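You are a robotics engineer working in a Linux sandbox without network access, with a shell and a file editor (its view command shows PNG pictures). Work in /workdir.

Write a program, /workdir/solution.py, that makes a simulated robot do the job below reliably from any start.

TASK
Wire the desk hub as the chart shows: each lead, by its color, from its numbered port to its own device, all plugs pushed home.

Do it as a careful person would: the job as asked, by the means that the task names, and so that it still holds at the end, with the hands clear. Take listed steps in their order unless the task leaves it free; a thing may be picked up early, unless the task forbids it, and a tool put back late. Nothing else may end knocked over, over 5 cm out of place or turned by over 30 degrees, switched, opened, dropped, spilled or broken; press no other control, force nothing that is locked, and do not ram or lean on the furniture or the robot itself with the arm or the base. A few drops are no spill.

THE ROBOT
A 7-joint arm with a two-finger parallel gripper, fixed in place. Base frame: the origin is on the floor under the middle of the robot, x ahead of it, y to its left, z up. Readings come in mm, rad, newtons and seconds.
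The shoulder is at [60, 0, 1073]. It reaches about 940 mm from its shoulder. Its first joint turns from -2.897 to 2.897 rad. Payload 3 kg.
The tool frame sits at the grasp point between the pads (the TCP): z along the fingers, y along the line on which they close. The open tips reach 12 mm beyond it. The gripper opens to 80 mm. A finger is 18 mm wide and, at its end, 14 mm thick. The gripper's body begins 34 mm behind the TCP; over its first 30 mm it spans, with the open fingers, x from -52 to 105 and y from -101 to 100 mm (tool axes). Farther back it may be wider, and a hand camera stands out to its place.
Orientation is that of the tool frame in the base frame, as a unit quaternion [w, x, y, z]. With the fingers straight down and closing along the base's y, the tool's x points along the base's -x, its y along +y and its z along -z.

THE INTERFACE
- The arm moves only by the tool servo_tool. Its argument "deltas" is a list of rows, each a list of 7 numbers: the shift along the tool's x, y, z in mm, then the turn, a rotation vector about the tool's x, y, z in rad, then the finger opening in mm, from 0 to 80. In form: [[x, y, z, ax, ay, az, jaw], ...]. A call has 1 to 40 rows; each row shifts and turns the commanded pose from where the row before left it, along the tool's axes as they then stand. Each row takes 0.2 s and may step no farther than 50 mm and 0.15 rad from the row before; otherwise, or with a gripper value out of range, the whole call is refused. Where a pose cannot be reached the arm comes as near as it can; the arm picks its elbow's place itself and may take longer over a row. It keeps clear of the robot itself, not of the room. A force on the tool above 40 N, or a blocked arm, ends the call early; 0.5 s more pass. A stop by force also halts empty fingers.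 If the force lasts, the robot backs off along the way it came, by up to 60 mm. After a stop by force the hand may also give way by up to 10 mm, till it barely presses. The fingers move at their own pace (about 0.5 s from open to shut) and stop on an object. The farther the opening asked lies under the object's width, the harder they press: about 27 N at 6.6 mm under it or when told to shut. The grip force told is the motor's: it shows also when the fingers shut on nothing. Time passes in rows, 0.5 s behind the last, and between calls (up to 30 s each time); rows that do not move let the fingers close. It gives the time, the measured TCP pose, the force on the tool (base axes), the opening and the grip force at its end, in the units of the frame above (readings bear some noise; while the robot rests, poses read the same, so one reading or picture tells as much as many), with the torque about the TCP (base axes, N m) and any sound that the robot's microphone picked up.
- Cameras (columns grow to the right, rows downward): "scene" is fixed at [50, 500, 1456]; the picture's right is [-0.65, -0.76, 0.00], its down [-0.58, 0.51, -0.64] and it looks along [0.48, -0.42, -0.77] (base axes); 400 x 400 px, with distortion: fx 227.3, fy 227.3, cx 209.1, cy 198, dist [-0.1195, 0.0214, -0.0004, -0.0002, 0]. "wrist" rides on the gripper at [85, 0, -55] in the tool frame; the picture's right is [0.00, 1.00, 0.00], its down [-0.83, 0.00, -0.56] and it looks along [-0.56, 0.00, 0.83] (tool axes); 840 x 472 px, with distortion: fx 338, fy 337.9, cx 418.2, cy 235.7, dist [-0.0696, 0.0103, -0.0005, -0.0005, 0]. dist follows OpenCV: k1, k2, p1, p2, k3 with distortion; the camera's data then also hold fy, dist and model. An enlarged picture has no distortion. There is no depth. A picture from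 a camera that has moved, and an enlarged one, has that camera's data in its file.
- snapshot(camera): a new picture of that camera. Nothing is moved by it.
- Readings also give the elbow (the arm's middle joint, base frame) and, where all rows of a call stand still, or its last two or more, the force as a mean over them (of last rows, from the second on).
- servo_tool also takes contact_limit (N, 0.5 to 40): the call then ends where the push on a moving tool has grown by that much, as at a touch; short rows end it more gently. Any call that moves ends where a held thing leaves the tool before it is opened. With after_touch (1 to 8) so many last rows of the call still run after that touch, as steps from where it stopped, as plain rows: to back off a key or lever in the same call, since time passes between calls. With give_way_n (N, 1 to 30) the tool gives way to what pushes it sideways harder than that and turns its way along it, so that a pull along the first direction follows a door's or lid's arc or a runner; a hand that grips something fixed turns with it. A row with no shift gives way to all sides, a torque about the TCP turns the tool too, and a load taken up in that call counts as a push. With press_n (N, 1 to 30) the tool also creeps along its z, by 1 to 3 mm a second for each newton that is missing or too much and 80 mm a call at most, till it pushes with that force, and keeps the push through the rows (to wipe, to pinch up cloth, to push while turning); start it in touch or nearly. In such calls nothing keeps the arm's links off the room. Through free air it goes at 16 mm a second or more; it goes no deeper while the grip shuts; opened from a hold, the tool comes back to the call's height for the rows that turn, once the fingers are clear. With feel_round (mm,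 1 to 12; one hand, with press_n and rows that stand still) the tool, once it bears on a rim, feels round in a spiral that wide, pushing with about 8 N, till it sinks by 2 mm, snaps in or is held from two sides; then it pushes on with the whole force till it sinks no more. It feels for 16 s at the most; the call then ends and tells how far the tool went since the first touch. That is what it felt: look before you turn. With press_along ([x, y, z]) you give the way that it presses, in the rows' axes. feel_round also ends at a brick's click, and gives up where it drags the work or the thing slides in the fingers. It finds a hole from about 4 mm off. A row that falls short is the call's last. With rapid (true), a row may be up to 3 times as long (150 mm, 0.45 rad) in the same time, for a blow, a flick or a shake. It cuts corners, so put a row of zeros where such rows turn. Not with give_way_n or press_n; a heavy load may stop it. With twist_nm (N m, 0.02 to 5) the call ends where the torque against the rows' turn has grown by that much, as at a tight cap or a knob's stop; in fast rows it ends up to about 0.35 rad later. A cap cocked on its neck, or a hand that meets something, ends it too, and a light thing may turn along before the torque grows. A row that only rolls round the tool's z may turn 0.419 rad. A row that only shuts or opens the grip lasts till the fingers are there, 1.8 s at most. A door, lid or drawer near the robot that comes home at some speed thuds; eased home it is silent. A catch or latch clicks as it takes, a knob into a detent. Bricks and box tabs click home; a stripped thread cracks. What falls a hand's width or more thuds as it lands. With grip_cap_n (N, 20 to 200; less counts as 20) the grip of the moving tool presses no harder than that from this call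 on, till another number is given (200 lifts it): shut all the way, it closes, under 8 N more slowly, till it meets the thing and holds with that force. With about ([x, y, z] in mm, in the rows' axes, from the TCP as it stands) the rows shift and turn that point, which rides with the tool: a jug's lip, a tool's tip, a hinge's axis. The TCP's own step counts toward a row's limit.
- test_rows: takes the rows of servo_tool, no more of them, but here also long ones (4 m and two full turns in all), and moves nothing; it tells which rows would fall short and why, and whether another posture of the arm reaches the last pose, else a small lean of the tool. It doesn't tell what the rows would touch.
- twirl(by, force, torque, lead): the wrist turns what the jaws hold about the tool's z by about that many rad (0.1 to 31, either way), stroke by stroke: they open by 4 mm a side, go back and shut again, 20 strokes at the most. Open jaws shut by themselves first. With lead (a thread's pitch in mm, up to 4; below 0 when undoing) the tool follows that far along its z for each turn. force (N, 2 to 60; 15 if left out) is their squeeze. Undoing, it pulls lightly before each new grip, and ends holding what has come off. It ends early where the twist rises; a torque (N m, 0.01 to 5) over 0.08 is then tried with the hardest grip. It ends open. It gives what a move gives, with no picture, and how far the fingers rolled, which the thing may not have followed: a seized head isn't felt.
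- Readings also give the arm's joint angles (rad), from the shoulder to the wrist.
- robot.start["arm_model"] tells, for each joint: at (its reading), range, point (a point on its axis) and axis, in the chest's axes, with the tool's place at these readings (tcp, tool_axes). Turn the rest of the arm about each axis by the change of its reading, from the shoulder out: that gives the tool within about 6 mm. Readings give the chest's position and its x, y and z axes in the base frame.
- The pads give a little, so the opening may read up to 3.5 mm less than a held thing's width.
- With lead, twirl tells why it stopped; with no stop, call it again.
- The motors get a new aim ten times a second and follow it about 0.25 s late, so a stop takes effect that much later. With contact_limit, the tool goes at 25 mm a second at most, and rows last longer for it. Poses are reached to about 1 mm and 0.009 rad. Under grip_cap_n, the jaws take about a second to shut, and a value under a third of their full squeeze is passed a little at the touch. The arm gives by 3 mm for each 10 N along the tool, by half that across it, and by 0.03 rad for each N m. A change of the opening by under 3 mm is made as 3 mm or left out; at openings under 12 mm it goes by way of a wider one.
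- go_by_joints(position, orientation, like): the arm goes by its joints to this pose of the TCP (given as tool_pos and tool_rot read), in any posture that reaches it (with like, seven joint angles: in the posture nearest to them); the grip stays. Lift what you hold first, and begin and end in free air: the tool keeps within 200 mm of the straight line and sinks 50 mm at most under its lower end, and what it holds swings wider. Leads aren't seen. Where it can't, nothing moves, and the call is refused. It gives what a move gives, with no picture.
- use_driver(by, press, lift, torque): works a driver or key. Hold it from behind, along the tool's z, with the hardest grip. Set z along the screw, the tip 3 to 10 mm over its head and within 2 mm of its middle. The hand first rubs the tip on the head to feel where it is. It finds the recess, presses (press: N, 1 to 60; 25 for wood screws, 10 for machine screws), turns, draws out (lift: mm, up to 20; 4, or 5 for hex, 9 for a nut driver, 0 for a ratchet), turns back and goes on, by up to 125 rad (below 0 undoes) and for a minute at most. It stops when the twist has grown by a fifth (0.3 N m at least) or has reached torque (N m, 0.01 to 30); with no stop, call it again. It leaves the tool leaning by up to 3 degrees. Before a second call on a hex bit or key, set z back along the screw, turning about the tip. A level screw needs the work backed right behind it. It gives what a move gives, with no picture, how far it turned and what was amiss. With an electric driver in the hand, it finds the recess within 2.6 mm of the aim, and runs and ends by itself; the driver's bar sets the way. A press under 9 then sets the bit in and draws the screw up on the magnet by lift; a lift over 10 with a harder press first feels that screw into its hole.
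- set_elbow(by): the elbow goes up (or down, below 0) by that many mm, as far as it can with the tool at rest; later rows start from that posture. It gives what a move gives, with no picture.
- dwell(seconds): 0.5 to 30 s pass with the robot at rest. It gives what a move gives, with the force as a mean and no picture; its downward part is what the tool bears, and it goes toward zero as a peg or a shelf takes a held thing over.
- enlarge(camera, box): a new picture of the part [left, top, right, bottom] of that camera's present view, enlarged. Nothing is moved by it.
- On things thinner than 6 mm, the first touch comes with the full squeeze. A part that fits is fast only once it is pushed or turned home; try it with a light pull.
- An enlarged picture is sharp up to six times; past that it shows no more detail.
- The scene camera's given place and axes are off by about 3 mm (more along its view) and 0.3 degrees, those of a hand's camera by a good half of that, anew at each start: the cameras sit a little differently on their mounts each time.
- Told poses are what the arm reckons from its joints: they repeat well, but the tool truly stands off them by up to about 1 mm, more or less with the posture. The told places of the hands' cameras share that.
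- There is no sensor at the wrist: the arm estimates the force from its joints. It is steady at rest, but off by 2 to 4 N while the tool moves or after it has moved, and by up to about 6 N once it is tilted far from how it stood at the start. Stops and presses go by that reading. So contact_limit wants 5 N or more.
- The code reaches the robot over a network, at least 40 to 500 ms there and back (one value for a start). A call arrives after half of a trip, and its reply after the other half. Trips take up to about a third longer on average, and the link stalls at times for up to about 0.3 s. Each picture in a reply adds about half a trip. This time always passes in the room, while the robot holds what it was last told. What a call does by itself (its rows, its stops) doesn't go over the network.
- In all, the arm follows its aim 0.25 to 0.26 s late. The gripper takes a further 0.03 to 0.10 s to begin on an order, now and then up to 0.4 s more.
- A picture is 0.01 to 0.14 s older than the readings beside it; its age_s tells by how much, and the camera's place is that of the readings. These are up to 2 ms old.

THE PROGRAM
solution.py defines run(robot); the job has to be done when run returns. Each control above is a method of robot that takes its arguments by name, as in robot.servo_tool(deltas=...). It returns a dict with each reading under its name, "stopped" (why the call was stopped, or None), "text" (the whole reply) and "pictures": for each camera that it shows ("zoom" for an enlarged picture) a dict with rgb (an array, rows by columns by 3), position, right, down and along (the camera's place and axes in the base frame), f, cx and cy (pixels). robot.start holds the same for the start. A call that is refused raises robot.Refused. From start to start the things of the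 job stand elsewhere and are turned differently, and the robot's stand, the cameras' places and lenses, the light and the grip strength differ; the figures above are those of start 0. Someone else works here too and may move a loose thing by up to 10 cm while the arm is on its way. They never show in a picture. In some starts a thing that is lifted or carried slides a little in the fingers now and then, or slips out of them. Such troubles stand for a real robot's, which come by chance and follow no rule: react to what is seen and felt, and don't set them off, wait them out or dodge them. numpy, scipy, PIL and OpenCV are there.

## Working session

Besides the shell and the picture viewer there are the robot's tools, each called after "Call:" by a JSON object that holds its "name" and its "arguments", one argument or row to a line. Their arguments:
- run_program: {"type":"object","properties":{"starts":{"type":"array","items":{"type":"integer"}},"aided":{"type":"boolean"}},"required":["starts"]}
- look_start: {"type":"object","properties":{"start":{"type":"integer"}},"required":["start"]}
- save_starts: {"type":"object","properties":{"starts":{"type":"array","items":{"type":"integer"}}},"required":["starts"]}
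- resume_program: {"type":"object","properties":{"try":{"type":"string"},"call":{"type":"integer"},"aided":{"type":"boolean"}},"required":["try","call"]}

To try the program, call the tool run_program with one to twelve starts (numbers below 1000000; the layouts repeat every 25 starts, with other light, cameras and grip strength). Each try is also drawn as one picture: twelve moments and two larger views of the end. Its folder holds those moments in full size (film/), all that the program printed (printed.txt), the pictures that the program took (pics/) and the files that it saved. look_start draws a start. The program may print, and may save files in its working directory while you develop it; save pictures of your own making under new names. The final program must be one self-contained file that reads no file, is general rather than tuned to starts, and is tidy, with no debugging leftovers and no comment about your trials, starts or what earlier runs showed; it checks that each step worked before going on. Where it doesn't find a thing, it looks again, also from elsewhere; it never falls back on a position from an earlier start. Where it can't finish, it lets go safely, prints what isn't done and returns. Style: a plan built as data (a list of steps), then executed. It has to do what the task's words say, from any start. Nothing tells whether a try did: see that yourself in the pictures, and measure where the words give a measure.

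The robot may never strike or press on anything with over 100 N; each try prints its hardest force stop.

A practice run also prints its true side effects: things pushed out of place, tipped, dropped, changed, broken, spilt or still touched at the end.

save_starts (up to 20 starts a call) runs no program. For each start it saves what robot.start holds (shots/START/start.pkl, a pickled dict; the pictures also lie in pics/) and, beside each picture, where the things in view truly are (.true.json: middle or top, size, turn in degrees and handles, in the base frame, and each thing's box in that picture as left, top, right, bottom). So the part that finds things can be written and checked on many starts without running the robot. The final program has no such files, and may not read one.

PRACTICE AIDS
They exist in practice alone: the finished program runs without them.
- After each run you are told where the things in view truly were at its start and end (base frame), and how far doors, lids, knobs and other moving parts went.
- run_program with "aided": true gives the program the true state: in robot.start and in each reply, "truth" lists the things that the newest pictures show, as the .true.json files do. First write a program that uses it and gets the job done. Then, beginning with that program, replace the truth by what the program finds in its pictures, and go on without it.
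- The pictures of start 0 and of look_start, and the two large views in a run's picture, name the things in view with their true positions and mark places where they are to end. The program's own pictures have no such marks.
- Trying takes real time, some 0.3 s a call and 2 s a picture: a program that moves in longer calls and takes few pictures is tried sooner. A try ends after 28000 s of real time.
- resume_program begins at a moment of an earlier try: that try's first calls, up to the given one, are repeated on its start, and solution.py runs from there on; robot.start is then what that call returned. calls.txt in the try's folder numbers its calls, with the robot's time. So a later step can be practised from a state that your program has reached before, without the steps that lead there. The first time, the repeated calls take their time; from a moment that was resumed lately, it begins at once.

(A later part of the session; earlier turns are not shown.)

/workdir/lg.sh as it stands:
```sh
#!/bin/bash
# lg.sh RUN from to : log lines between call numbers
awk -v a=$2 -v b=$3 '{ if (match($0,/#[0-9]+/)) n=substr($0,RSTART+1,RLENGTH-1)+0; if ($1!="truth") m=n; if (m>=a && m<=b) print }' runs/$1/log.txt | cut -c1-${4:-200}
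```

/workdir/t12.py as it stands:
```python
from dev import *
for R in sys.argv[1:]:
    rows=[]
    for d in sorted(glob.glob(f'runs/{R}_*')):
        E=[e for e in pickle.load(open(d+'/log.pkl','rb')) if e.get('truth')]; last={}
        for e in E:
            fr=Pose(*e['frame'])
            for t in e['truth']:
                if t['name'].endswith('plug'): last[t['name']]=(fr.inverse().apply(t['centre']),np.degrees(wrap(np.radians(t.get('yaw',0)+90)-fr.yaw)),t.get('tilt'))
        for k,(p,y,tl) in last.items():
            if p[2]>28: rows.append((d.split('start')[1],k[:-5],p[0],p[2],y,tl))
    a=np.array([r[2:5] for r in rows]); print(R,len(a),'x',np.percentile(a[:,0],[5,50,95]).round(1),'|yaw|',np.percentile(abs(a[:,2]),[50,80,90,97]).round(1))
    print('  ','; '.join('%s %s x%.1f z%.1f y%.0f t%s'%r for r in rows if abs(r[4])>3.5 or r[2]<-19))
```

Call:
{"name": "run_program", "arguments": {
  "starts": [25,35,45,39,42,46,19,21,23,24,26,27],
  "aided": true
}}

```text
start 25: the program ran to its end; ended at 961 s after 571 calls; force stops 0; side effects: none; picture: runs/035_start25/film.png
truly, at the start (base frame, mm): red lead middle [448.0, 278.0, 743.0]; red wide plug middle [567.0, 308.0, 745.0], turned -63.0 degrees; red small plug middle [538.0, 361.0, 745.0], turned -63.0 degrees; yellow lead middle [272.0, 464.0, 742.0]; yellow wide plug middle [396.0, 464.0, 745.0], turned -76.0 degrees; yellow small plug middle [380.0, 522.0, 745.0], turned -76.0 degrees; white lead middle [370.0, 258.0, 743.0]; white wide plug middle [459.0, 344.0, 746.0], turned -32.0 degrees; white small plug middle [408.0, 376.0, 745.0], turned -32.0 degrees; green lead middle [700.0, 22.0, 742.0]; green wide plug middle [800.0, 102.0, 745.0], turned -81.0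 degrees; green small plug middle [808.0, 42.0, 745.0], turned -81.0 degrees; orange lead middle [615.0, 176.0, 742.0]; orange wide plug middle [647.0, 295.0, 745.0], turned -29.0 degrees; orange small plug middle [699.0, 265.0, 745.0], turned -29.0 degrees; blue lead middle [616.0, 36.0, 742.0]
truly, at the end (base frame, mm): red lead middle [432.0, 415.0, 760.0]; red wide plug middle [577.0, 400.0, 776.0], turned -45.0 degrees; red small plug middle [395.0, 580.0, 776.0], turned -44.0 degrees; yellow lead middle [459.0, 387.0, 763.0]; yellow wide plug middle [625.0, 352.0, 776.0], turned -46.0 degrees; yellow small plug middle [457.0, 518.0, 776.0], turned -45.0 degrees; white lead middle [471.0, 361.0, 764.0]; white wide plug middle [599.0, 376.0, 775.0], turned -47.0 degrees; white small plug middle [520.0, 457.0, 776.0], turned -45.0 degrees; green lead middle [634.0, 184.0, 757.0]; green wide plug middle [649.0, 328.0, 776.0], turned -45.0 degrees; green small plug middle [753.0, 222.0, 776.0], turned -45.0 degrees; orange lead middle [685.0, 157.0, 775.0]; orange wide plug middle [697.0, 280.0, 776.0], turned 135.0 degrees; orange small plug middle [815.0, 160.0, 776.0], turned -46.0 degrees; blue lead middle [713.0, 136.0, 757.0]
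All six leads are plugged in.

start 35: the program ran to its end; ended at 1015 s after 630 calls; force stops 0; side effects: none; picture: runs/035_start35/film.png
truly, at the start (base frame, mm): red lead middle [189.0, 396.0, 742.0]; red wide plug middle [243.0, 506.0, 745.0], turned -12.0 degrees; red small plug middle [185.0, 518.0, 745.0], turned -12.0 degrees; yellow lead middle [-18.0, 469.0, 742.0]; yellow wide plug middle [9.0, 590.0, 745.0], turned 1.0 degrees; yellow small plug middle [-51.0, 587.0, 745.0], turned 1.0 degrees; white lead middle [66.0, 494.0, 742.0]; white wide plug middle [123.0, 604.0, 745.0], turned -13.0 degrees; white small plug middle [65.0, 618.0, 745.0], turned -13.0 degrees; green lead middle [544.0, 439.0, 742.0]; green wide plug middle [519.0, 559.0, 745.0], turned -2.0 degrees; green small plug middle [579.0, 556.0, 745.0], turned -2.0 degrees; orange lead middle [267.0, 496.0, 742.0]; orange wide plug middle [249.0, 622.0, 745.0], turned -34.0 degrees; orange small plug middle [298.0, 588.0, 745.0], turned -34.0 degrees; blue lead middle [483.0, 502.0, 742.0]
truly, at the end (base frame, mm): red lead middle [62.0, 544.0, 758.0]; red wide plug middle [175.0, 640.0, 776.0], turned 0.0 degrees; red small plug middle [-81.0, 639.0, 776.0], turned 2.0 degrees; yellow lead middle [113.0, 542.0, 760.0]; yellow wide plug middle [243.0, 640.0, 776.0], turned 0.0 degrees; yellow small plug middle [7.0, 639.0, 776.0], turned 0.0 degrees; white lead middle [133.0, 530.0, 755.0]; white wide plug middle [209.0, 640.0, 776.0], turned -1.0 degrees; white small plug middle [95.0, 641.0, 776.0], turned 0.0 degrees; green lead middle [370.0, 533.0, 755.0]; green wide plug middle [277.0, 640.0, 776.0], turned 1.0 degrees; green small plug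 middle [425.0, 639.0, 776.0], turned 0.0 degrees; orange lead middle [452.0, 538.0, 757.0]; orange wide plug middle [345.0, 640.0, 776.0], turned 0.0 degrees; orange small plug middle [513.0, 639.0, 776.0], turned 0.0 degrees; blue lead middle [442.0, 554.0, 758.0]
All six leads are plugged in.

start 45: the program ran to its end; ended at 1109 s after 687 calls; force stops 0; side effects: none; picture: runs/035_start45/film.png
truly, at the start (base frame, mm): red lead middle [244.0, 505.0, 742.0]; red wide plug middle [267.0, 626.0, 745.0], turned 3.0 degrees; red small plug middle [207.0, 621.0, 745.0], turned 3.0 degrees; yellow lead middle [34.0, 479.0, 742.0]; yellow wide plug middle [35.0, 602.0, 745.0], turned 14.0 degrees; yellow small plug middle [-23.0, 587.0, 745.0], turned 14.0 degrees; white lead middle [203.0, 415.0, 743.0]; white wide plug middle [245.0, 531.0, 745.0], turned -4.0 degrees; white small plug middle [185.0, 538.0, 745.0], turned -6.0 degrees; green lead middle [548.0, 462.0, 744.0]; green wide plug middle [569.0, 581.0, 745.0], turned -19.0 degrees; green small plug middle [625.0, 559.0, 745.0], turned -23.0 degrees; orange lead middle [348.0, 401.0, 742.0]; orange wide plug middle [328.0, 523.0, 745.0], turned -5.0 degrees; orange small plug middle [387.0, 517.0, 745.0], turned -5.0 degrees; blue lead middle [461.0, 497.0, 743.0]
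truly, at the end (base frame, mm): red lead middle [105.0, 542.0, 760.0]; red wide plug middle [225.0, 640.0, 776.0], turned 0.0 degrees; red small plug middle [-31.0, 639.0, 776.0], turned 0.0 degrees; yellow lead middle [165.0, 543.0, 757.0]; yellow wide plug middle [293.0, 640.0, 776.0], turned -1.0 degrees; yellow small plug middle [57.0, 639.0, 776.0], turned 0.0 degrees; white lead middle [176.0, 533.0, 758.0]; white wide plug middle [259.0, 640.0, 776.0], turned 0.0 degrees; white small plug middle [145.0, 641.0, 776.0], turned 0.0 degrees; green lead middle [468.0, 579.0, 767.0]; green wide plug middle [327.0, 640.0, 776.0], turned -1.0 degrees; green small plug middle [475.0, 639.0, 776.0], turned 0.0 degrees; orange lead middle [480.0, 527.0, 758.0]; orange wide plug middle [395.0, 640.0, 776.0], turned 0.0 degrees; orange small plug middle [563.0, 639.0, 776.0], turned 0.0 degrees; blue lead middle [500.0, 579.0, 766.0]
All six leads are plugged in.

start 39: the program ran to its end; ended at 1005 s after 683 calls; force stops 0; side effects: none; picture: runs/035_start39/film.png
truly, at the start (base frame, mm): red lead middle [413.0, 353.0, 743.0]; red wide plug middle [530.0, 392.0, 745.0], turned -57.0 degrees; red small plug middle [497.0, 442.0, 745.0], turned -57.0 degrees; yellow lead middle [280.0, 575.0, 742.0]; yellow wide plug middle [364.0, 666.0, 745.0], turned -29.0 degrees; yellow small plug middle [311.0, 694.0, 745.0], turned -29.0 degrees; white lead middle [359.0, 391.0, 743.0]; white wide plug middle [418.0, 502.0, 745.0], turned -14.0 degrees; white small plug middle [359.0, 514.0, 745.0], turned -13.0 degrees; green lead middle [693.0, 153.0, 742.0]; green wide plug middle [771.0, 255.0, 745.0], turned -63.0 degrees; green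 small plug middle [797.0, 201.0, 745.0], turned -63.0 degrees; orange lead middle [511.0, 313.0, 742.0]; orange wide plug middle [605.0, 394.0, 745.0], turned -63.0 degrees; orange small plug middle [630.0, 340.0, 745.0], turned -63.0 degrees; blue lead middle [595.0, 139.0, 742.0]
truly, at the end (base frame, mm): red lead middle [397.0, 525.0, 757.0]; red wide plug middle [541.0, 506.0, 776.0], turned -45.0 degrees; red small plug middle [359.0, 686.0, 776.0], turned -44.0 degrees; yellow lead middle [428.0, 476.0, 756.0]; yellow wide plug middle [589.0, 458.0, 776.0], turned -45.0 degrees; yellow small plug middle [422.0, 624.0, 776.0], turned -45.0 degrees; white lead middle [445.0, 439.0, 753.0]; white wide plug middle [565.0, 482.0, 775.0], turned -45.0 degrees; white small plug middle [485.0, 563.0, 776.0], turned -45.0 degrees; green lead middle [632.0, 283.0, 758.0]; green wide plug middle [614.0, 434.0, 776.0], turned -45.0 degrees; green small plug middle [717.0, 328.0, 776.0], turned -44.0 degrees; orange lead middle [643.0, 245.0, 757.0]; orange wide plug middle [662.0, 385.0, 776.0], turned -45.0 degrees; orange small plug middle [780.0, 266.0, 776.0], turned -45.0 degrees; blue lead middle [685.0, 234.0, 750.0]
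Not done: blue lead into port 5

start 42: the program ran to its end; ended at 955 s after 574 calls; force stops 0; side effects: none; picture: runs/035_start42/film.png
truly, at the start (base frame, mm): red lead middle [308.0, 414.0, 744.0]; red wide plug middle [297.0, 539.0, 745.0], turned 15.0 degrees; red small plug middle [242.0, 513.0, 745.0], turned 18.0 degrees; yellow lead middle [-6.0, 488.0, 742.0]; yellow wide plug middle [-7.0, 612.0, 745.0], turned 14.0 degrees; yellow small plug middle [-65.0, 595.0, 745.0], turned 14.0 degrees; white lead middle [50.0, 494.0, 744.0]; white wide plug middle [119.0, 586.0, 745.0], turned -18.0 degrees; white small plug middle [71.0, 625.0, 745.0], turned -18.0 degrees; green lead middle [554.0, 390.0, 742.0]; green wide plug middle [579.0, 511.0, 745.0], turned -26.0 degrees; green small plug middle [632.0, 483.0, 745.0], turned -26.0 degrees; orange lead middle [389.0, 504.0, 746.0]; orange wide plug middle [338.0, 613.0, 745.0], turned 12.0 degrees; orange small plug middle [397.0, 625.0, 745.0], turned 12.0 degrees; blue lead middle [386.0, 398.0, 742.0]
truly, at the end (base frame, mm): red lead middle [111.0, 544.0, 757.0]; red wide plug middle [225.0, 640.0, 776.0], turned 0.0 degrees; red small plug middle [-30.0, 639.0, 776.0], turned 1.0 degrees; yellow lead middle [162.0, 542.0, 759.0]; yellow wide plug middle [293.0, 640.0, 776.0], turned 0.0 degrees; yellow small plug middle [57.0, 639.0, 776.0], turned 0.0 degrees; white lead middle [179.0, 531.0, 754.0]; white wide plug middle [259.0, 640.0, 776.0], turned -1.0 degrees; white small plug middle [145.0, 641.0, 776.0], turned 0.0 degrees; green lead middle [400.0, 526.0, 757.0]; green wide plug middle [328.0, 640.0, 776.0], turned 0.0 degrees; green small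 plug middle [475.0, 639.0, 776.0], turned 0.0 degrees; orange lead middle [480.0, 527.0, 757.0]; orange wide plug middle [396.0, 640.0, 776.0], turned 0.0 degrees; orange small plug middle [563.0, 639.0, 776.0], turned 0.0 degrees; blue lead middle [508.0, 550.0, 756.0]
All six leads are plugged in.

start 46: the program ran to its end; ended at 1123 s after 623 calls; force stops 0; side effects: none; picture: runs/035_start46/film.png
truly, at the start (base frame, mm): red lead middle [509.0, 171.0, 742.0]; red wide plug middle [598.0, 256.0, 745.0], turned -32.0 degrees; red small plug middle [547.0, 287.0, 745.0], turned -32.0 degrees; yellow lead middle [267.0, 238.0, 742.0]; yellow wide plug middle [388.0, 260.0, 745.0], turned -65.0 degrees; yellow small plug middle [362.0, 314.0, 745.0], turned -65.0 degrees; white lead middle [392.0, 334.0, 743.0]; white wide plug middle [489.0, 412.0, 745.0], turned -31.0 degrees; white small plug middle [438.0, 443.0, 745.0], turned -31.0 degrees; green lead middle [744.0, -79.0, 742.0]; green wide plug middle [769.0, 42.0, 745.0], turned -26.0 degrees; green small plug middle [822.0, 14.0, 745.0], turned -26.0 degrees; orange lead middle [598.0, 60.0, 743.0]; orange wide plug middle [597.0, 183.0, 745.0], turned -14.0 degrees; orange small plug middle [656.0, 169.0, 745.0], turned -14.0 degrees; blue lead middle [582.0, 45.0, 744.0]
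truly, at the end (base frame, mm): red lead middle [421.0, 344.0, 757.0]; red wide plug middle [577.0, 329.0, 776.0], turned -46.0 degrees; red small plug middle [395.0, 509.0, 776.0], turned -44.0 degrees; yellow lead middle [472.0, 289.0, 759.0]; yellow wide plug middle [625.0, 281.0, 776.0], turned -45.0 degrees; yellow small plug middle [457.0, 447.0, 777.0], turned -45.0 degrees; white lead middle [459.0, 304.0, 756.0]; white wide plug middle [601.0, 305.0, 776.0], turned -46.0 degrees; white small plug middle [520.0, 386.0, 776.0], turned -45.0 degrees; green lead middle [620.0, 124.0, 759.0]; green wide plug middle [649.0, 257.0, 776.0], turned -45.0 degrees; green small plug middle [753.0, 151.0, 776.0], turned -45.0 degrees; orange lead middle [688.0, 109.0, 760.0]; orange wide plug middle [697.0, 209.0, 776.0], turned -45.0 degrees; orange small plug middle [814.0, 90.0, 776.0], turned -48.0 degrees; blue lead middle [723.0, 61.0, 757.0]
All six leads are plugged in.

start 19: the program ran to its end; ended at 1222 s after 651 calls; force stops 0; side effects: none; picture: runs/035_start19/film.png
truly, at the start (base frame, mm): red lead middle [474.0, 314.0, 742.0]; red wide plug middle [593.0, 346.0, 745.0], turned -60.0 degrees; red small plug middle [563.0, 397.0, 745.0], turned -60.0 degrees; yellow lead middle [264.0, 467.0, 742.0]; yellow wide plug middle [386.0, 488.0, 745.0], turned -66.0 degrees; yellow small plug middle [361.0, 542.0, 745.0], turned -66.0 degrees; white lead middle [410.0, 285.0, 743.0]; white wide plug middle [524.0, 322.0, 746.0], turned -46.0 degrees; white small plug middle [492.0, 386.0, 745.0], turned -54.0 degrees; green lead middle [612.0, -16.0, 743.0]; green wide plug middle [658.0, 98.0, 746.0], turned -34.0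 degrees; green small plug middle [705.0, 64.0, 745.0], turned -36.0 degrees; orange lead middle [615.0, 163.0, 742.0]; orange wide plug middle [641.0, 284.0, 745.0], turned -25.0 degrees; orange small plug middle [694.0, 257.0, 745.0], turned -26.0 degrees; blue lead middle [682.0, 108.0, 742.0]
truly, at the end (base frame, mm): red lead middle [432.0, 420.0, 758.0]; red wide plug middle [577.0, 400.0, 776.0], turned -46.0 degrees; red small plug middle [395.0, 580.0, 776.0], turned -44.0 degrees; yellow lead middle [463.0, 368.0, 757.0]; yellow wide plug middle [624.0, 352.0, 776.0], turned -46.0 degrees; yellow small plug middle [457.0, 518.0, 776.0], turned -44.0 degrees; white lead middle [476.0, 337.0, 753.0]; white wide plug middle [601.0, 376.0, 776.0], turned -46.0 degrees; white small plug middle [520.0, 457.0, 776.0], turned -45.0 degrees; green lead middle [619.0, 195.0, 757.0]; green wide plug middle [649.0, 328.0, 776.0], turned -45.0 degrees; green small plug middle [753.0, 222.0, 776.0], turned -45.0 degrees; orange lead middle [679.0, 139.0, 754.0]; orange wide plug middle [697.0, 279.0, 776.0], turned -45.0 degrees; orange small plug middle [815.0, 160.0, 776.0], turned -45.0 degrees; blue lead middle [710.0, 138.0, 759.0]
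All six leads are plugged in.

start 21: the program ran to its end; ended at 1245 s after 726 calls; force stops 0; side effects: none; picture: runs/035_start21/film.png
truly, at the start (base frame, mm): red lead middle [509.0, 171.0, 742.0]; red wide plug middle [598.0, 256.0, 745.0], turned -32.0 degrees; red small plug middle [547.0, 287.0, 745.0], turned -32.0 degrees; yellow lead middle [267.0, 238.0, 742.0]; yellow wide plug middle [388.0, 260.0, 745.0], turned -65.0 degrees; yellow small plug middle [362.0, 314.0, 745.0], turned -65.0 degrees; white lead middle [392.0, 334.0, 743.0]; white wide plug middle [489.0, 412.0, 745.0], turned -31.0 degrees; white small plug middle [438.0, 443.0, 745.0], turned -31.0 degrees; green lead middle [744.0, -79.0, 742.0]; green wide plug middle [769.0, 42.0, 745.0], turned -26.0 degrees; orange lead middle [598.0, 60.0, 743.0]; orange wide plug middle [597.0, 183.0, 745.0], turned -14.0 degrees; blue lead middle [582.0, 45.0, 744.0]; blue wide plug middle [685.0, 117.0, 746.0], turned -70.0 degrees; blue small plug middle [704.0, 57.0, 745.0], turned -66.0 degrees
truly, at the end (base frame, mm): red lead middle [415.0, 352.0, 766.0]; red wide plug middle [573.0, 329.0, 774.0], turned -51.0 degrees; red small plug middle [395.0, 509.0, 776.0], turned -45.0 degrees; yellow lead middle [474.0, 287.0, 761.0]; yellow wide plug middle [625.0, 281.0, 776.0], turned -45.0 degrees; yellow small plug middle [457.0, 447.0, 776.0], turned -45.0 degrees; white lead middle [479.0, 353.0, 765.0]; white wide plug middle [601.0, 305.0, 775.0], turned -45.0 degrees; white small plug middle [520.0, 386.0, 776.0], turned -45.0 degrees; green lead middle [621.0, 123.0, 758.0]; green wide plug middle [649.0, 257.0, 776.0], turned -45.0 degrees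; green small plug middle [753.0, 151.0, 776.0], turned -45.0 degrees; orange lead middle [688.0, 109.0, 760.0]; orange wide plug middle [697.0, 209.0, 776.0], turned -45.0 degrees; orange small plug middle [814.0, 89.0, 776.0], turned -46.0 degrees; blue lead middle [723.0, 61.0, 758.0]
All six leads are plugged in.

start 23: the program ran to its end; ended at 997 s after 620 calls; force stops 0; side effects: none; picture: runs/035_start23/film.png
truly, at the start (base frame, mm): red lead middle [367.0, 327.0, 742.0]; red wide plug middle [475.0, 268.0, 745.0], turned -105.0 degrees; red small plug middle [489.0, 326.0, 745.0], turned -105.0 degrees; yellow lead middle [330.0, 566.0, 742.0]; yellow wide plug middle [432.0, 497.0, 745.0], turned -110.0 degrees; yellow small plug middle [451.0, 554.0, 745.0], turned -110.0 degrees; white lead middle [464.0, 428.0, 742.0]; white wide plug middle [581.0, 386.0, 745.0], turned -96.0 degrees; white small plug middle [587.0, 446.0, 745.0], turned -96.0 degrees; green lead middle [371.0, 1.0, 742.0]; green wide plug middle [492.0, -22.0, 745.0], turned -115.0 degrees; green small plug middle [466.0, -76.0, 745.0], turned -115.0 degrees; orange lead middle [424.0, 207.0, 742.0]; orange wide plug middle [548.0, 204.0, 745.0], turned -105.0 degrees; orange small plug middle [531.0, 147.0, 745.0], turned -105.0 degrees; blue lead middle [451.0, 67.0, 742.0]
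truly, at the end (base frame, mm): red lead middle [492.0, 444.0, 757.0]; red wide plug middle [590.0, 325.0, 776.0], turned -90.0 degrees; red small plug middle [589.0, 581.0, 776.0], turned -89.0 degrees; yellow lead middle [486.0, 375.0, 759.0]; yellow wide plug middle [590.0, 257.0, 776.0], turned -90.0 degrees; yellow small plug middle [589.0, 493.0, 776.0], turned -90.0 degrees; white lead middle [482.0, 372.0, 755.0]; white wide plug middle [590.0, 291.0, 776.0], turned -91.0 degrees; white small plug middle [591.0, 405.0, 776.0], turned -90.0 degrees; green lead middle [476.0, 151.0, 757.0]; green wide plug middle [590.0, 224.0, 776.0], turned -92.0 degrees; green small plug middle [589.0, 75.0, 776.0], turned -90.0 degrees; orange lead middle [485.0, 59.0, 754.0]; orange wide plug middle [590.0, 154.0, 775.0], turned -88.0 degrees; orange small plug middle [589.0, -13.0, 776.0], turned -89.0 degrees; blue lead middle [501.0, 44.0, 757.0]
All six leads are plugged in.

start 24: the program ran to its end; ended at 1069 s after 575 calls; force stops 0; side effects: none; picture: runs/035_start24/film.png
truly, at the start (base frame, mm): red lead middle [400.0, 272.0, 742.0]; red wide plug middle [515.0, 317.0, 745.0], turned -55.0 degrees; red small plug middle [479.0, 365.0, 745.0], turned -55.0 degrees; yellow lead middle [222.0, 456.0, 742.0]; yellow wide plug middle [334.0, 508.0, 745.0], turned -51.0 degrees; yellow small plug middle [296.0, 554.0, 745.0], turned -51.0 degrees; white lead middle [283.0, 325.0, 742.0]; white wide plug middle [392.0, 382.0, 745.0], turned -48.0 degrees; white small plug middle [353.0, 427.0, 745.0], turned -48.0 degrees; green lead middle [744.0, 29.0, 742.0]; green wide plug middle [745.0, 152.0, 745.0], turned -15.0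 degrees; green small plug middle [803.0, 135.0, 745.0], turned -15.0 degrees; orange lead middle [503.0, 215.0, 742.0]; orange wide plug middle [590.0, 302.0, 745.0], turned -59.0 degrees; orange small plug middle [620.0, 250.0, 745.0], turned -59.0 degrees; blue lead middle [548.0, 131.0, 742.0]
truly, at the end (base frame, mm): red lead middle [393.0, 449.0, 756.0]; red wide plug middle [541.0, 435.0, 776.0], turned -45.0 degrees; red small plug middle [359.0, 615.0, 776.0], turned -45.0 degrees; yellow lead middle [429.0, 412.0, 758.0]; yellow wide plug middle [589.0, 387.0, 776.0], turned -46.0 degrees; yellow small plug middle [422.0, 553.0, 776.0], turned -45.0 degrees; white lead middle [435.0, 385.0, 756.0]; white wide plug middle [566.0, 411.0, 776.0], turned -44.0 degrees; white small plug middle [485.0, 492.0, 776.0], turned -45.0 degrees; green lead middle [585.0, 229.0, 758.0]; green wide plug middle [614.0, 363.0, 776.0], turned -45.0 degrees; green small plug middle [717.0, 257.0, 776.0], turned -45.0 degrees; orange lead middle [634.0, 187.0, 756.0]; orange wide plug middle [662.0, 314.0, 776.0], turned -44.0 degrees; orange small plug middle [779.0, 195.0, 775.0], turned -45.0 degrees; blue lead middle [681.0, 187.0, 763.0]
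All six leads are plugged in.

start 26: the program ran to its end; ended at 875 s after 491 calls; force stops 0; side effects: none; picture: runs/035_start26/film.png
truly, at the start (base frame, mm): red lead middle [451.0, 287.0, 742.0]; red wide plug middle [568.0, 327.0, 745.0], turned -57.0 degrees; red small plug middle [535.0, 376.0, 745.0], turned -57.0 degrees; yellow lead middle [282.0, 380.0, 742.0]; yellow wide plug middle [393.0, 435.0, 745.0], turned -49.0 degrees; yellow small plug middle [353.0, 480.0, 745.0], turned -49.0 degrees; white lead middle [411.0, 170.0, 740.0]; white wide plug middle [518.0, 235.0, 745.0], turned -43.0 degrees; white small plug middle [472.0, 277.0, 746.0], turned -47.0 degrees; green lead middle [711.0, -43.0, 742.0]; orange lead middle [598.0, 144.0, 742.0]; orange wide plug middle [620.0, 265.0, 745.0], turned -23.0 degrees; orange small plug middle [671.0, 241.0, 745.0], turned -34.0 degrees; blue lead middle [645.0, 135.0, 744.0]; blue wide plug middle [728.0, 230.0, 745.0], turned -53.0 degrees; blue small plug middle [759.0, 177.0, 745.0], turned -52.0 degrees
truly, at the end (base frame, mm): red lead middle [452.0, 456.0, 755.0]; red wide plug middle [612.0, 435.0, 776.0], turned -45.0 degrees; red small plug middle [430.0, 615.0, 776.0], turned -45.0 degrees; yellow lead middle [504.0, 396.0, 760.0]; yellow wide plug middle [660.0, 387.0, 776.0], turned -46.0 degrees; yellow small plug middle [492.0, 553.0, 776.0], turned -45.0 degrees; white lead middle [511.0, 371.0, 756.0]; white wide plug middle [636.0, 411.0, 776.0], turned -45.0 degrees; white small plug middle [556.0, 492.0, 776.0], turned -45.0 degrees; green lead middle [655.0, 231.0, 757.0]; green wide plug middle [684.0, 363.0, 776.0], turned -45.0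 degrees; green small plug middle [788.0, 257.0, 776.0], turned -45.0 degrees; orange lead middle [719.0, 174.0, 751.0]; orange wide plug middle [732.0, 315.0, 775.0], turned -44.0 degrees; orange small plug middle [850.0, 195.0, 776.0], turned -45.0 degrees; blue lead middle [748.0, 173.0, 756.0]
All six leads are plugged in.

start 27: the program ran to its end; ended at 1018 s after 652 calls; force stops 0; side effects: none; picture: runs/035_start27/film.png
truly, at the start (base frame, mm): red lead middle [506.0, 181.0, 742.0]; red wide plug middle [606.0, 253.0, 745.0], turned -40.0 degrees; red small plug middle [559.0, 291.0, 745.0], turned -40.0 degrees; yellow lead middle [334.0, 457.0, 742.0]; yellow wide plug middle [443.0, 515.0, 745.0], turned -48.0 degrees; yellow small plug middle [402.0, 559.0, 745.0], turned -48.0 degrees; white lead middle [406.0, 345.0, 742.0]; white wide plug middle [526.0, 376.0, 745.0], turned -61.0 degrees; white small plug middle [498.0, 429.0, 745.0], turned -61.0 degrees; green lead middle [700.0, -129.0, 743.0]; green wide plug middle [723.0, -8.0, 745.0], turned -24.0 degrees; green small plug middle [777.0, -35.0, 746.0], turned -26.0 degrees; orange lead middle [632.0, 158.0, 742.0]; orange wide plug middle [696.0, 263.0, 745.0], turned -45.0 degrees; orange small plug middle [738.0, 220.0, 745.0], turned -45.0 degrees; blue lead middle [764.0, -20.0, 742.0]
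truly, at the end (base frame, mm): red lead middle [471.0, 381.0, 758.0]; red wide plug middle [612.0, 364.0, 776.0], turned -45.0 degrees; red small plug middle [430.0, 544.0, 776.0], turned -44.0 degrees; yellow lead middle [502.0, 330.0, 755.0]; yellow wide plug middle [660.0, 316.0, 776.0], turned -45.0 degrees; yellow small plug middle [492.0, 482.0, 776.0], turned -45.0 degrees; white lead middle [502.0, 321.0, 754.0]; white wide plug middle [636.0, 340.0, 776.0], turned -46.0 degrees; white small plug middle [556.0, 421.0, 776.0], turned -45.0 degrees; green lead middle [661.0, 154.0, 756.0]; green wide plug middle [684.0, 292.0, 776.0], turned -44.0 degrees; green small plug middle [788.0, 187.0, 776.0], turned -45.0 degrees; orange lead middle [734.0, 93.0, 757.0]; orange wide plug middle [732.0, 244.0, 776.0], turned -45.0 degrees; orange small plug middle [850.0, 124.0, 776.0], turned -44.0 degrees; blue lead middle [748.0, 106.0, 756.0]
All six leads are plugged in.
```

```bash
cd /workdir; python3 sm.py 035 39 21 | cut -c1-220 | head -120; python3 t12.py 035 | cut -c1-200 | head -40
```

```text
== 39
30 yellow>port3~to(-46,287) (-12,328,6@16 m.004) b23t29y0 w16.1 lay_down x
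49 yellow>port3~to(-46,287) (-46,287,6@15 m.004) OK
55 yellow>CARDS~to(-106,375) (-30,386,6@17 m.004) b20t20y0 w13.0 lay_down x
75 yellow>CARDS~to(-106,375) (-106,376,6@17 m.004) OK
81 white>LIGHT~to(-91,232) (-125,228,5@31 m.003) b20t20y0 w13.0 lay_down x
100 white>LIGHT~to(-91,232) (-92,233,6@20 m.002) OK
106 orange>VIDEO~to(-136,-90) (-54,-101,6@-19 m.004) b20t20y0 w13.0 lay_down x
126 orange>VIDEO~to(-136,-90) (-128,-91,5@-6 m.004) OK
132 orange>port6~to(-181,-2) (-36,-43,6@-17 m.004) b20t20y0 w15.9 lay_down x
151 orange>port6~to(-181,-2) (-180,-2,5@-17 m.004) OK
157 blue>FAN~to(-90,-258) (-99,-230,6@5 m.005) b20t9y0S w12.8 lay_down x
176 blue>FAN~to(-90,-258) (-90,-258,6@3 m.003) OK
182 blue>port5~to(-75,-198) (-105,-170,5@5 m.004) b20t20y0 w15.9 lay_down x
201 blue>port5~to(-75,-198) (-76,-198,6@4 m.004) OK
207 green>MIC~to(-91,-321) (-34,-317,5@-19 m.004) b20t20y0 w13.0 lay_down x
226 green>MIC~to(-91,-321) (-81,-321,4@-11 m.005) OK
232 red>port1~to(-121,22) (-89,10,6@-12 m.004) b20t20y0 w15.9 lay_down x
252 red>port1~to(-121,22) (-118,23,5@-7 m.004) OK
258 red>DRIVE (-76,68,6@-12 m.004) b20t29y0 w13.1 OK
289 red>port1 (-117,12,5@-61 m.003) b20t20y0 w15.9 OK
320 green>port4 (-18,-258,6@-10 m.007) b20t20y0 w15.9 cov OK
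351 green>MIC (-82,-330,5@-60 m.002) b20t29y0 w13.0 OK
381 blue>port5 (-74,-201,6@-26 m.007) b23t4y-26S CROWD48 PULL#393 [-197,-137@-33 -234,-100 c9.0 w1.3 x
404 blue>port5 (-117,-177,5@-38 m.012) b20t29y26S CROWD10 POSTPONED
416 blue>FAN (-94,-205,5@-29 m.004) b15t9y0S w12.8 lay_down x
435 blue>FAN (-106,-244,5@-35 m.004) b28t29y0 w13.0 H[4,0.7,-1.3,p5,e0.31] OK
461 orange>VIDEO (-130,-92,5@-16 m.003) b20t20y0 w13.0 OK
490 orange>port6 (-164,22,6@71 m.004) b20t20y0 w15.9 OK
520 white>port2 (-77,194,6@19 m.003) b20t20y0 w16.1 OK
547 white>LIGHT (-93,232,6@12 m.003) b20t20y0 w13.0 OK
573 yellow>port3 (-46,285,6@8 m.004) b20t20y0 w15.9 OK
598 yellow>CARDS (-105,386,5@84 m.004) b20t14y0 w13.1 OK
625 blue>port5 (-24,-203,6@-66 m.005) NOGRIP POSTPONED
644 blue>port5 (-24,-203,6@-67 m.005) NOGRIP POSTPONED
656 blue>port5 (-24,-203,6@-66 m.004) NOGRIP POSTPONED
668 blue>port5 (-24,-203,6@-66 m.005) NOGRIP POSTPONED
== 21
30 yellow>CARDS~to(-166,321) (-162,221,5@-20 m.004) b20t20y0 w13.1 lay_down x
49 yellow>CARDS~to(-166,321) (-164,326,5@-3 m.003) OK
55 yellow>port3~to(-181,265) (-182,164,5@-20 m.004) b20t20y0 w16.0 lay_down x
74 yellow>port3~to(-181,265) (-180,266,7@-9 m.006) OK
80 white>LIGHT~to(-91,241) (-39,275,6@-26 m.003) b20t20y0 w13.1 lay_down x
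99 white>LIGHT~to(-91,241) (-82,229,6@-22 m.032) OK
105 green>port4~to(-166,-260) (-68,-249,6@19 m.003) b20t20y0 w16.0 lay_down x
126 green>port4~to(-166,-260) (-164,-253,5@27 m.003) OK
132 green>MIC~to(-151,-317) (-48,-306,5@18 m.002) b20t20y0 w13.1 lay_down x
151 green>MIC~to(-151,-317) (-151,-315,5@22 m.003) OK
157 red>port1~to(-106,9) (-37,21,6@13 m.003) b20t20y0 w16.0 lay_down x
176 red>port1~to(-106,9) (-105,10,6@13 m.003) OK
182 red>DRIVE (-50,80,5@13 m.003) b20t29y0 w13.1 OK
211 red>port1 (-96,8,6@-73 m.003) b20t25y0 w16.0 OK
243 orange>VIDEO (-58,-75,5@31 m.003) b20t20y0 w13.1 OK
274 orange>port6 (-91,-22,6@37 m.005) b20t20y0 w16.0 OK
303 blue>FAN (-91,-228,5@-8 m.062) b23t4y0S CROWD7 PULL#315 [-217,-207@-16 -329,-215 c8.1 w2.6 x
326 blue>FAN (-198,-231,6@-12 m.003) b28t29y0 w13.1 OK
355 blue>port5 (-62,-218,5@-2 m.007) b20t9y0S CROWD2 w15.7 OK
384 green>port4 (-164,-246,5@35 m.003) b20t20y0 w16.0 OK
409 green>MIC (-149,-325,5@-77 m.003) b20t9y0S w12.8 OK
436 white>port2 (-12,209,6@-27 m.002) b23t29y12 w16.3 OK
462 white>LIGHT (-73,93,4@-27 m.045 dip13) b30t4y0 CROWD6 w13.4 cov H[-0,-1.0,-1.3,p0,e0.13] MISS feel OK
507 yellow>port3 POP#508 (-187,244,6@-18 m.003) b20t20y0 w16.0 OK reseat
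   seats #549 red>DRIVE:None red>port1:9.00
549 red>DRIVE survey NOTFOUND true[-377.1  202.8  -52.2] x
579 red>DRIVE survey NOTFOUND true[-377.1  202.8  -52.2] x
603 red>DRIVE survey NOTFOUND true[-377.1  202.8  -52.2] PULL#627 [-245,120@-21 -148,-22 c25.7 w1.6 x
639 red>DRIVE (-329,68,6@129 m.006) b20t29y-26 w13.1 OK
677 yellow>CARDS (-115,224,6@52 m.004 dip6) b28t14y0 w13.1 OK reseat
   seats #724 red>port1:9.00
035 135 x [-17.2 -15.7 -14.3] |yaw| [0.1 1.  1.1 2. ]
   19 blue wide x-48.9 z29.1 y0 t90; 21 red wide x-17.8 z33.8 y-6 t94; 25 orange wide x-14.3 z35.8 y180 t90
```

```bash
cd /workdir && ./lg.sh 035_start21 436 550 190 | grep -v "^  < #[0-9]* carry\|is_still" | head -170
```

```text
      #436 t758 servo p[ -69.7 -166.1  149.6] F[-1.8  2.1 -0.5] w79.7    
  < #436 connect  -> True 
> #436 connect [ white>port2]
  < #443 note_plugs [[v439 v441 v443] white] -> {[white wide]:Plug(white [-11.8 209.3   5.8]@-27 w17.0 m0.002 roll-0 pitch-2) [white small]:Plug(white [-80.2 226.6   5.4]@-27 w13.5 m0.025 ro
  < #443 locate  -> [Plug(white [-11.8 209.3   5.8]@-27 w17.0 m0.002 roll-0 pitch-2) [v439 v441 v443]] 
    truth #443 in plug axes [-14.6  -0.4  -1.4] dyaw -0.8 tilt 90
  < #443 choose_grip  -> [Hold(b23.0 a10.3 t29.0 y12) 35.21 0.00] 
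      #445 t771 servo p[-32.1 219.7  80.6] F[-0.9  2.3 -1.1] w34.9    
      #447 t773 servo p[-32.1 219.2  31.4] F[-0.2  2.8 -0.8] w34.9    
      #448 t776 servo p[-32.7 218.9  16. ] F[0.1 3.2 0. ] w34.9 {'contact_limit': 6}   
      #449 t777 servo p[-32.7 218.9  16.1] F[-0.1  3.3  0.3] w16.3    
  < #449 grasp  -> True 
  < #449 is_covered  -> False 
  > #449 plug_in [ white>port2 Hold(b23.1 a10.6 t29.0 y0)]
  < #449 way_over  -> [[-85.  219.8  88. ]@-15 [-88.1  51.   88. ]@-0] 
      #450 t778 servo p[-32.9 219.3  30. ] F[-0.8  2.7 -0.4] w16.3 {'contact_limit': 9.0}   
      #451 t782 servo p[-85.  219.8  87.8] F[ 0.1  2.1 -2.4] w16.0 {'contact_limit': 9.0}   
      #452 t789 servo p[-88.7  50.2  88. ] F[-0.6  3.5 -0.4] w16.0 {'contact_limit': 9.0}   
      #453 t792 servo p[-56.7  51.2  68.7] F[-1.3  2.5 -1.2] w16.0 {'contact_limit': 9.0}   
      #454 t794 servo p[-56.2  51.2  39. ] F[-0.5  2.1 -0.2] w16.0 {'contact_limit': 9.0}   
  < #455 fit_held_plug  -> [-33.3  51.8  28.3]@0 slip [-0.2  0.6  0.3] pitch 0.6 edges 0.11
    socket off [ 0.  -0.   0.2]
  < #455 line_up  -> [-23.   50.4  46.6]@-0 
      #456 t796 servo p[-36.1  50.6  46.6] F[-0.2  3.5 -0.4] w16.0    
      #457 t799 servo p[-23.4  50.3  46.2] F[-19.4   3.8   0.8] w16.0 {'contact_limit': np.float64(32.0)} snap  
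      #458 t800 servo p[-23.4  50.3  46.2] F[-15.    3.5   0.2] w16.0    
  < #458 push_home  -> True 
  < #458 plug_in  -> True 
      #459 t801 servo p[-23.4  50.4  46.3] F[-1.1  2.5 -0.8] w22.1    
      #460 t803 servo p[-27.   50.1  77.1] F[-0.5  3.9 -0.4] w22.1    
      #461 t804 servo p[-70.7  51.1 150.1] F[-0.   2.7 -1.4] w22.1    
      #462 t806 servo p[-70.4  50.7 149.7] F[-0.4  2.3 -1.5] w80.0    
  < #462 connect  -> True 
> #462 connect [ white>LIGHT]
  < #468 note_plugs [[v464 v466 v468] white] -> {[white small]:Plug(white [-76.4  93.8   6.1]@-29 w14.5 m0.058 roll-4 pitch-14)} 
  < #474 note_plugs [[v470 v472 v474] white] -> {[white small]:Plug(white [-73.4  93.3   4.5]@-27 w13.6 m0.045 roll-6 pitch-13)} 
  < #474 locate  -> [Plug(white [-73.4  93.3   4.5]@-27 w13.6 m0.045 roll-6 pitch-13) [v470 v472 v474]] 
    truth #474 in plug axes [-14.1  -0.2  -0.9] dyaw -4.4 tilt 83
  < #474 choose_grip  -> [Hold(b30.0 a8.0 t4.0 y0) 28.00 6.01] 
  < #480 choose_pull  -> None limit 11.0
      #482 t835 servo p[-100.   106.3   77.8] F[-0.7  2.   0.4] w28.2    
      #484 t837 servo p[-100.5  107.2   29.2] F[-2.4  2.1 -0.2] w28.2    
      #485 t839 servo p[-99.8 106.7  13.6] F[-1.6  0.9 -0.1] w28.2 {'contact_limit': 6}   
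      #486 t840 servo p[-99.9 106.7  13.7] F[-1.6  0.9 -0.2] w13.4    
  < #486 grasp  -> True 
  < #486 is_covered  -> True 
      #487 t842 servo p[-128.2  121.6   14.9] F[-0.4  1.3 -1.9] w13.4 {'contact_limit': 9.0}   
  > #487 plug_in [ white>LIGHT Hold(b30.8 a1.2 t17.3 y0)]
  < #487 way_over  -> [[-128.8  121.1   88. ]@-27 [-95.8 165.   88. ]@-0] 
      #488 t844 servo p[-129.   121.3   29. ] F[-0.7  1.6 -2. ] w13.4 {'contact_limit': 9.0}   
      #489 t847 servo p[-128.3  120.7   87.7] F[-0.1  1.6 -2.5] w13.4 {'contact_limit': 9.0}   
      #490 t850 servo p[-95.8 165.3  88.1] F[-0.8  1.4 -2.1] w13.4 {'contact_limit': 9.0}   
      #491 t852 servo p[-63.5 165.6  58.8] F[-1.4  2.4 -0.6] w13.4 {'contact_limit': 9.0}   
      #492 t854 servo p[-63.9 165.1  30. ] F[-1.2  2.2 -1.5] w13.4 {'contact_limit': 9.0}   
  < #493 fit_held_plug  -> [-33.4 164.3  27. ]@0 slip [-0.3 -1.  -1.3] pitch 0.1 edges 0.13
    socket off None
  < #493 line_up  -> [-30.5 166.   38.8]@0 
      #494 t857 servo p[-44.4 165.5  38.8] F[-1.3  2.4 -0.7] w13.4    
      #495 t860 servo p[-35.1 165.3  35.7] F[-30.6   2.3   1.9] w13.4 {'contact_limit': np.float64(32.0)}   
      #496 t861 servo p[-35.1 165.3  35.6] F[-17.9   0.5  -0.9] w13.1    
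  < #496 push_home  -> False 
      #497 t863 servo p[-54.  165.8  39. ] F[-0.5  2.1 -0.3] w13.1    
      #498 t864 servo p[-63.8 164.9  30.1] F[ 0.6  2.4 -0.5] w13.1 {'contact_limit': 9.0}   
  < #499 fit_held_plug  -> [-34.9 165.3  27.7]@0 slip [-2.   0.4 -0.9] pitch -0.4 edges 0.05
    socket off None
  < #499 line_up  -> [-28.8 164.6  38.8]@-0 
      #500 t866 servo p[-42.6 165.   38.9] F[-1.5  2.8 -0.3] w13.1    
      #501 t876 servo p[-32.4 164.3  38.5] F[-0.6  2.1 -1.9] w13.1 {'press_n': 10, 'feel_round': 4.5} snap stopped in row 5: it sank and bears again, or is held from two sides; the commanded
      #502 t877 servo p[-31.2 164.7  39.1] F[-26.6   2.4   6.8] w13.1 {'contact_limit': 32}   
      #503 t878 servo p[-31.3 164.7  39. ] F[-15.3   1.9   3.5] w13.1    
  < #503 push_home  -> True 
  < #503 plug_in  -> True 
      #504 t880 servo p[-31.3 164.7  39.1] F[-1.2  2.3  0.1] w19.2    
      #505 t881 servo p[-34.8 164.8  68.9] F[-1.1  2.1 -0.9] w19.2    
      #506 t884 servo p[-69.9 163.7 150.3] F[-1.2  0.9 -0.7] w19.2    
      #507 t885 servo p[-69.4 164.1 151.4] F[-1.1  1.8  0. ] w80.0    
  < #507 connect  -> True 
> #507 connect [ yellow>port3]
      #508 t888 go_by p[-220.   178.2  156.2] F[-0.9  1.8 -0.7] w80.0  pop  
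  < #513 note_plugs [[v509 v511 v513] yellow] -> {[yellow wide]:Plug(yellow [-187.1  244.1    5.6]@-18 w17.4 m0.003 roll4 pitch-1) [yellow small]:Plug(yellow [-167.6  314.7    5.3]@-13 w14.2
  < #513 locate  -> [Plug(yellow [-187.1  244.1    5.6]@-18 w17.4 m0.003 roll4 pitch-1) [v509 v511 v513]] 
    truth #513 in plug axes [-15.2  -0.8  -0.9] dyaw 0.4 tilt 90
  < #513 choose_grip  -> [Hold(b20.0 a9.8 t20.0 y0) 31.00 0.00] 
      #515 t898 servo p[-205.6  249.9   79.9] F[-0.8  1.  -0.2] w31.4    
      #517 t900 servo p[-205.3  250.7   30.8] F[-0.6  2.5 -0.4] w31.4    
      #518 t902 servo p[-205.3  250.2   14.8] F[-1.5  3.2  0.2] w31.4 {'contact_limit': 6}   
      #519 t903 servo p[-205.5  250.7   15. ] F[-1.6  2.7  0. ] w16.0    
  < #519 grasp  -> True 
  < #519 is_covered  -> False 
  > #519 plug_in [ yellow>port3 Hold(b19.6 a9.5 t20.0 y0)]
  < #519 way_over  -> [[-206.1  250.4   88. ]@-18 [-84.6  17.   88. ]@-0] 
      #520 t904 servo p[-206.   250.1   29. ] F[-0.2  2.1 -0.2] w16.0 {'contact_limit': 9.0}   q[-0.1  0.5  0.8  2.6 -2.   0.4  2. ]
      #521 t908 servo p[-206.1  250.4   87. ] F[ 0.2  2.1 -1.2] w16.0 {'contact_limit': 9.0}   q[-0.2  0.3  0.9  2.6 -1.7  0.3  1.8]
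      #522 t919 servo p[-84.4  16.9  87.4] F[ 0.4  2.6 -0.3] w16.0 {'contact_limit': 9.0}   q[-0.5  0.7  0.8  2.2 -1.2  0.3  0.4]
      #523 t921 servo p[-52.5  16.9  67.3] F[-0.   1.  -0.5] w16.0 {'contact_limit': 9.0}   
      #524 t923 servo p[-52.6  17.1  38.6] F[-0.6  2.  -0.4] w16.0 {'contact_limit': 9.0}   
  < #525 fit_held_plug  -> [-35.1  17.8  29.7]@0 slip [-2.   0.7  1. ] pitch 0.0 edges 0.72
    socket off [0.  0.3 0.4]
  < #525 line_up  -> [-17.6  16.4  45.2]@-0 
      #526 t926 servo p[-30.3  16.9  45.1] F[-1.1  2.3 -1.2] w16.0    
      #527 t928 servo p[-20.   16.3  45.7] F[-29.3   5.3   2.9] w16.0 {'contact_limit': np.float64(32.0)} snap  
      #528 t929 servo p[-20.   16.3  45.6] F[-17.9   3.7   2.5] w16.0    
  < #528 push_home  -> True 
  < #528 plug_in  -> True 
      #529 t931 servo p[-19.9  16.3  45.7] F[-1.6  2.1  0.1] w22.1    
      #530 t933 servo p[-23.7  16.2  75.6] F[-0.9  2.2 -2.1] w22.1    
      #531 t934 servo p[-70.4  16.9 149.9] F[-0.3  2.1 -0.5] w22.1    q[-0.7  0.6  1.   2.3 -1.   0.4  0.3]
      #532 t935 servo p[-70.2  17.  149.9] F[-0.4  2.3  0. ] w79.4    q[-0.7  0.6  1.   2.3 -1.   0.4  0.3]
  < #532 connect  -> True 
    seat red DRIVE [-2.0, 17.0, 229700670766.96]
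    seat white LIGHT [1.5, 0.0, 0.21]
    seat red port 1 [3.0, -8.0, 0.02]
    seat white port 2 [2.5, 0.0, 0.02]
    seat yellow port 3 [1.0, 0.0, 0.05]
    seat orange port 6 [1.0, 0.0, 0.04]
    seat green port 4 [0.5, 0.0, 0.03]
    seat green MIC [0.5, 0.0, 0.03]
    seat blue port 5 [0.5, 0.0, 0.04]
    seat blue FAN [0.5, 0.0, 0.05]
    seat orange VIDEO [1.0, 0.0, 0.05]
  > #541 reseat [ red>port1 8]
      #544 t954 servo p[-39.6  84.5  78.8] F[-0.5  2.9  0.4] w21.8    
      #545 t957 servo p[-35.7  84.3  50. ] F[-0.5  2.2 -0.7] w21.8 {'contact_limit': 6}  stopped in row 9: the force on the tool changed by as much as was asked; the commanded pose now lies 
      #546 t958 servo p[-35.9  84.3  50.2] F[-0.5  2.5 -0.7] w21.8    
      #547 t960 servo p[-43.7  84.7  79.9] F[-0.5  2.6 -0.3] w21.8    
      #548 t961 servo p[-70.3  85.  150. ] F[ 0.1  2.1 -0.7] w21.8    
      #549 t962 servo p[-70.   85.  150.5] F[-0.6  2.4 -0.1] w79.7    
  < #549 reseat  -> None 
  < #549 check_seats  -> {red>DRIVE:None white>LIGHT:1.50 red>port1:9.00 white>port2:2.50 yellow>port3:1.00 orange>port6:1.00 green>port4:0.50 green>MIC:0.50 blue>port5:0.50 blue>FAN:0.50 or
> #549 connect [ red>DRIVE]
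```

```bash
cd /workdir && cat pv.py | head -20; ls runs/035_start21/pics | sed -n '95,125p' | tr '\n' ' '; python3 pv.py 035_start21 3 0.62 470 472 474 483 493 499 509 511 513
```

```text
import sys,cv2,numpy as np,glob,os,pickle
# pv.py RUN cols scale n n n ... -> view/a.png (rotated so that faces are at top)
def pics(r):
    e=[x for x in pickle.load(open(f'runs/{r}/log.pkl','rb')) if x['kind'] in('snapshot','enlarge')]
    f=sorted([x for x in glob.glob(f'runs/{r}/pics/*.png') if not os.path.basename(x).startswith('000')],key=lambda s:int(os.path.basename(s).split('_')[0]))
    return {a['n']:(b,a) for a,b in zip(e,f)}
if __name__=='__main__':
  run,cols,k=sys.argv[1],int(sys.argv[2]),float(sys.argv[3]); ims=[]; cache={}
  for n in sys.argv[4:]:
    r=run
    if ':' in n: r,n=n.split(':'); r=run.split('_')[0]+'_start'+r
    if r not in cache: cache[r]=pics(r)
    n=min(cache[r],key=lambda m:abs(m-int(n))); f=cache[r][n][0]
    im=cv2.imread(f)[::-1,::-1]
    if 'wrist' in f: im=im[110:]
    else: im=cv2.resize(im,None,fx=570/im.shape[1],fy=570/im.shape[1],interpolation=cv2.INTER_AREA)
    im=cv2.resize(im,None,fx=k,fy=k,interpolation=cv2.INTER_AREA if k<1 else cv2.INTER_CUBIC)
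    g=130/max(np.median(im),20); im=np.clip(im*min(g,2.5),0,255).astype(np.uint8)
    cv2.putText(im,f'{r.split("start")[1]}:{n}',(4,16),0,.55,(0,255,255),2); ims.append(im)
  h=max(i.shape[0] for i in ims); w=max(i.shape[1] for i in ims)
182_wrist.json 182_wrist.png 185_wrist.json 185_wrist.png 187_wrist.json 187_wrist.png 189_wrist.json 189_wrist.png 191_wrist.json 191_wrist.png 193_wrist.json 193_wrist.png 197_wrist.json 197_wrist.png 210_wrist.json 210_wrist.png 212_wrist.json 212_wrist.png 214_wrist.json 214_wrist.png 216_wrist.json 216_wrist.png 219_wrist.json 219_wrist.png 221_wrist.json 221_wrist.png 224_wrist.json 224_wrist.png 239_zoom.json 239_zoom.png 250_wrist.json 
```

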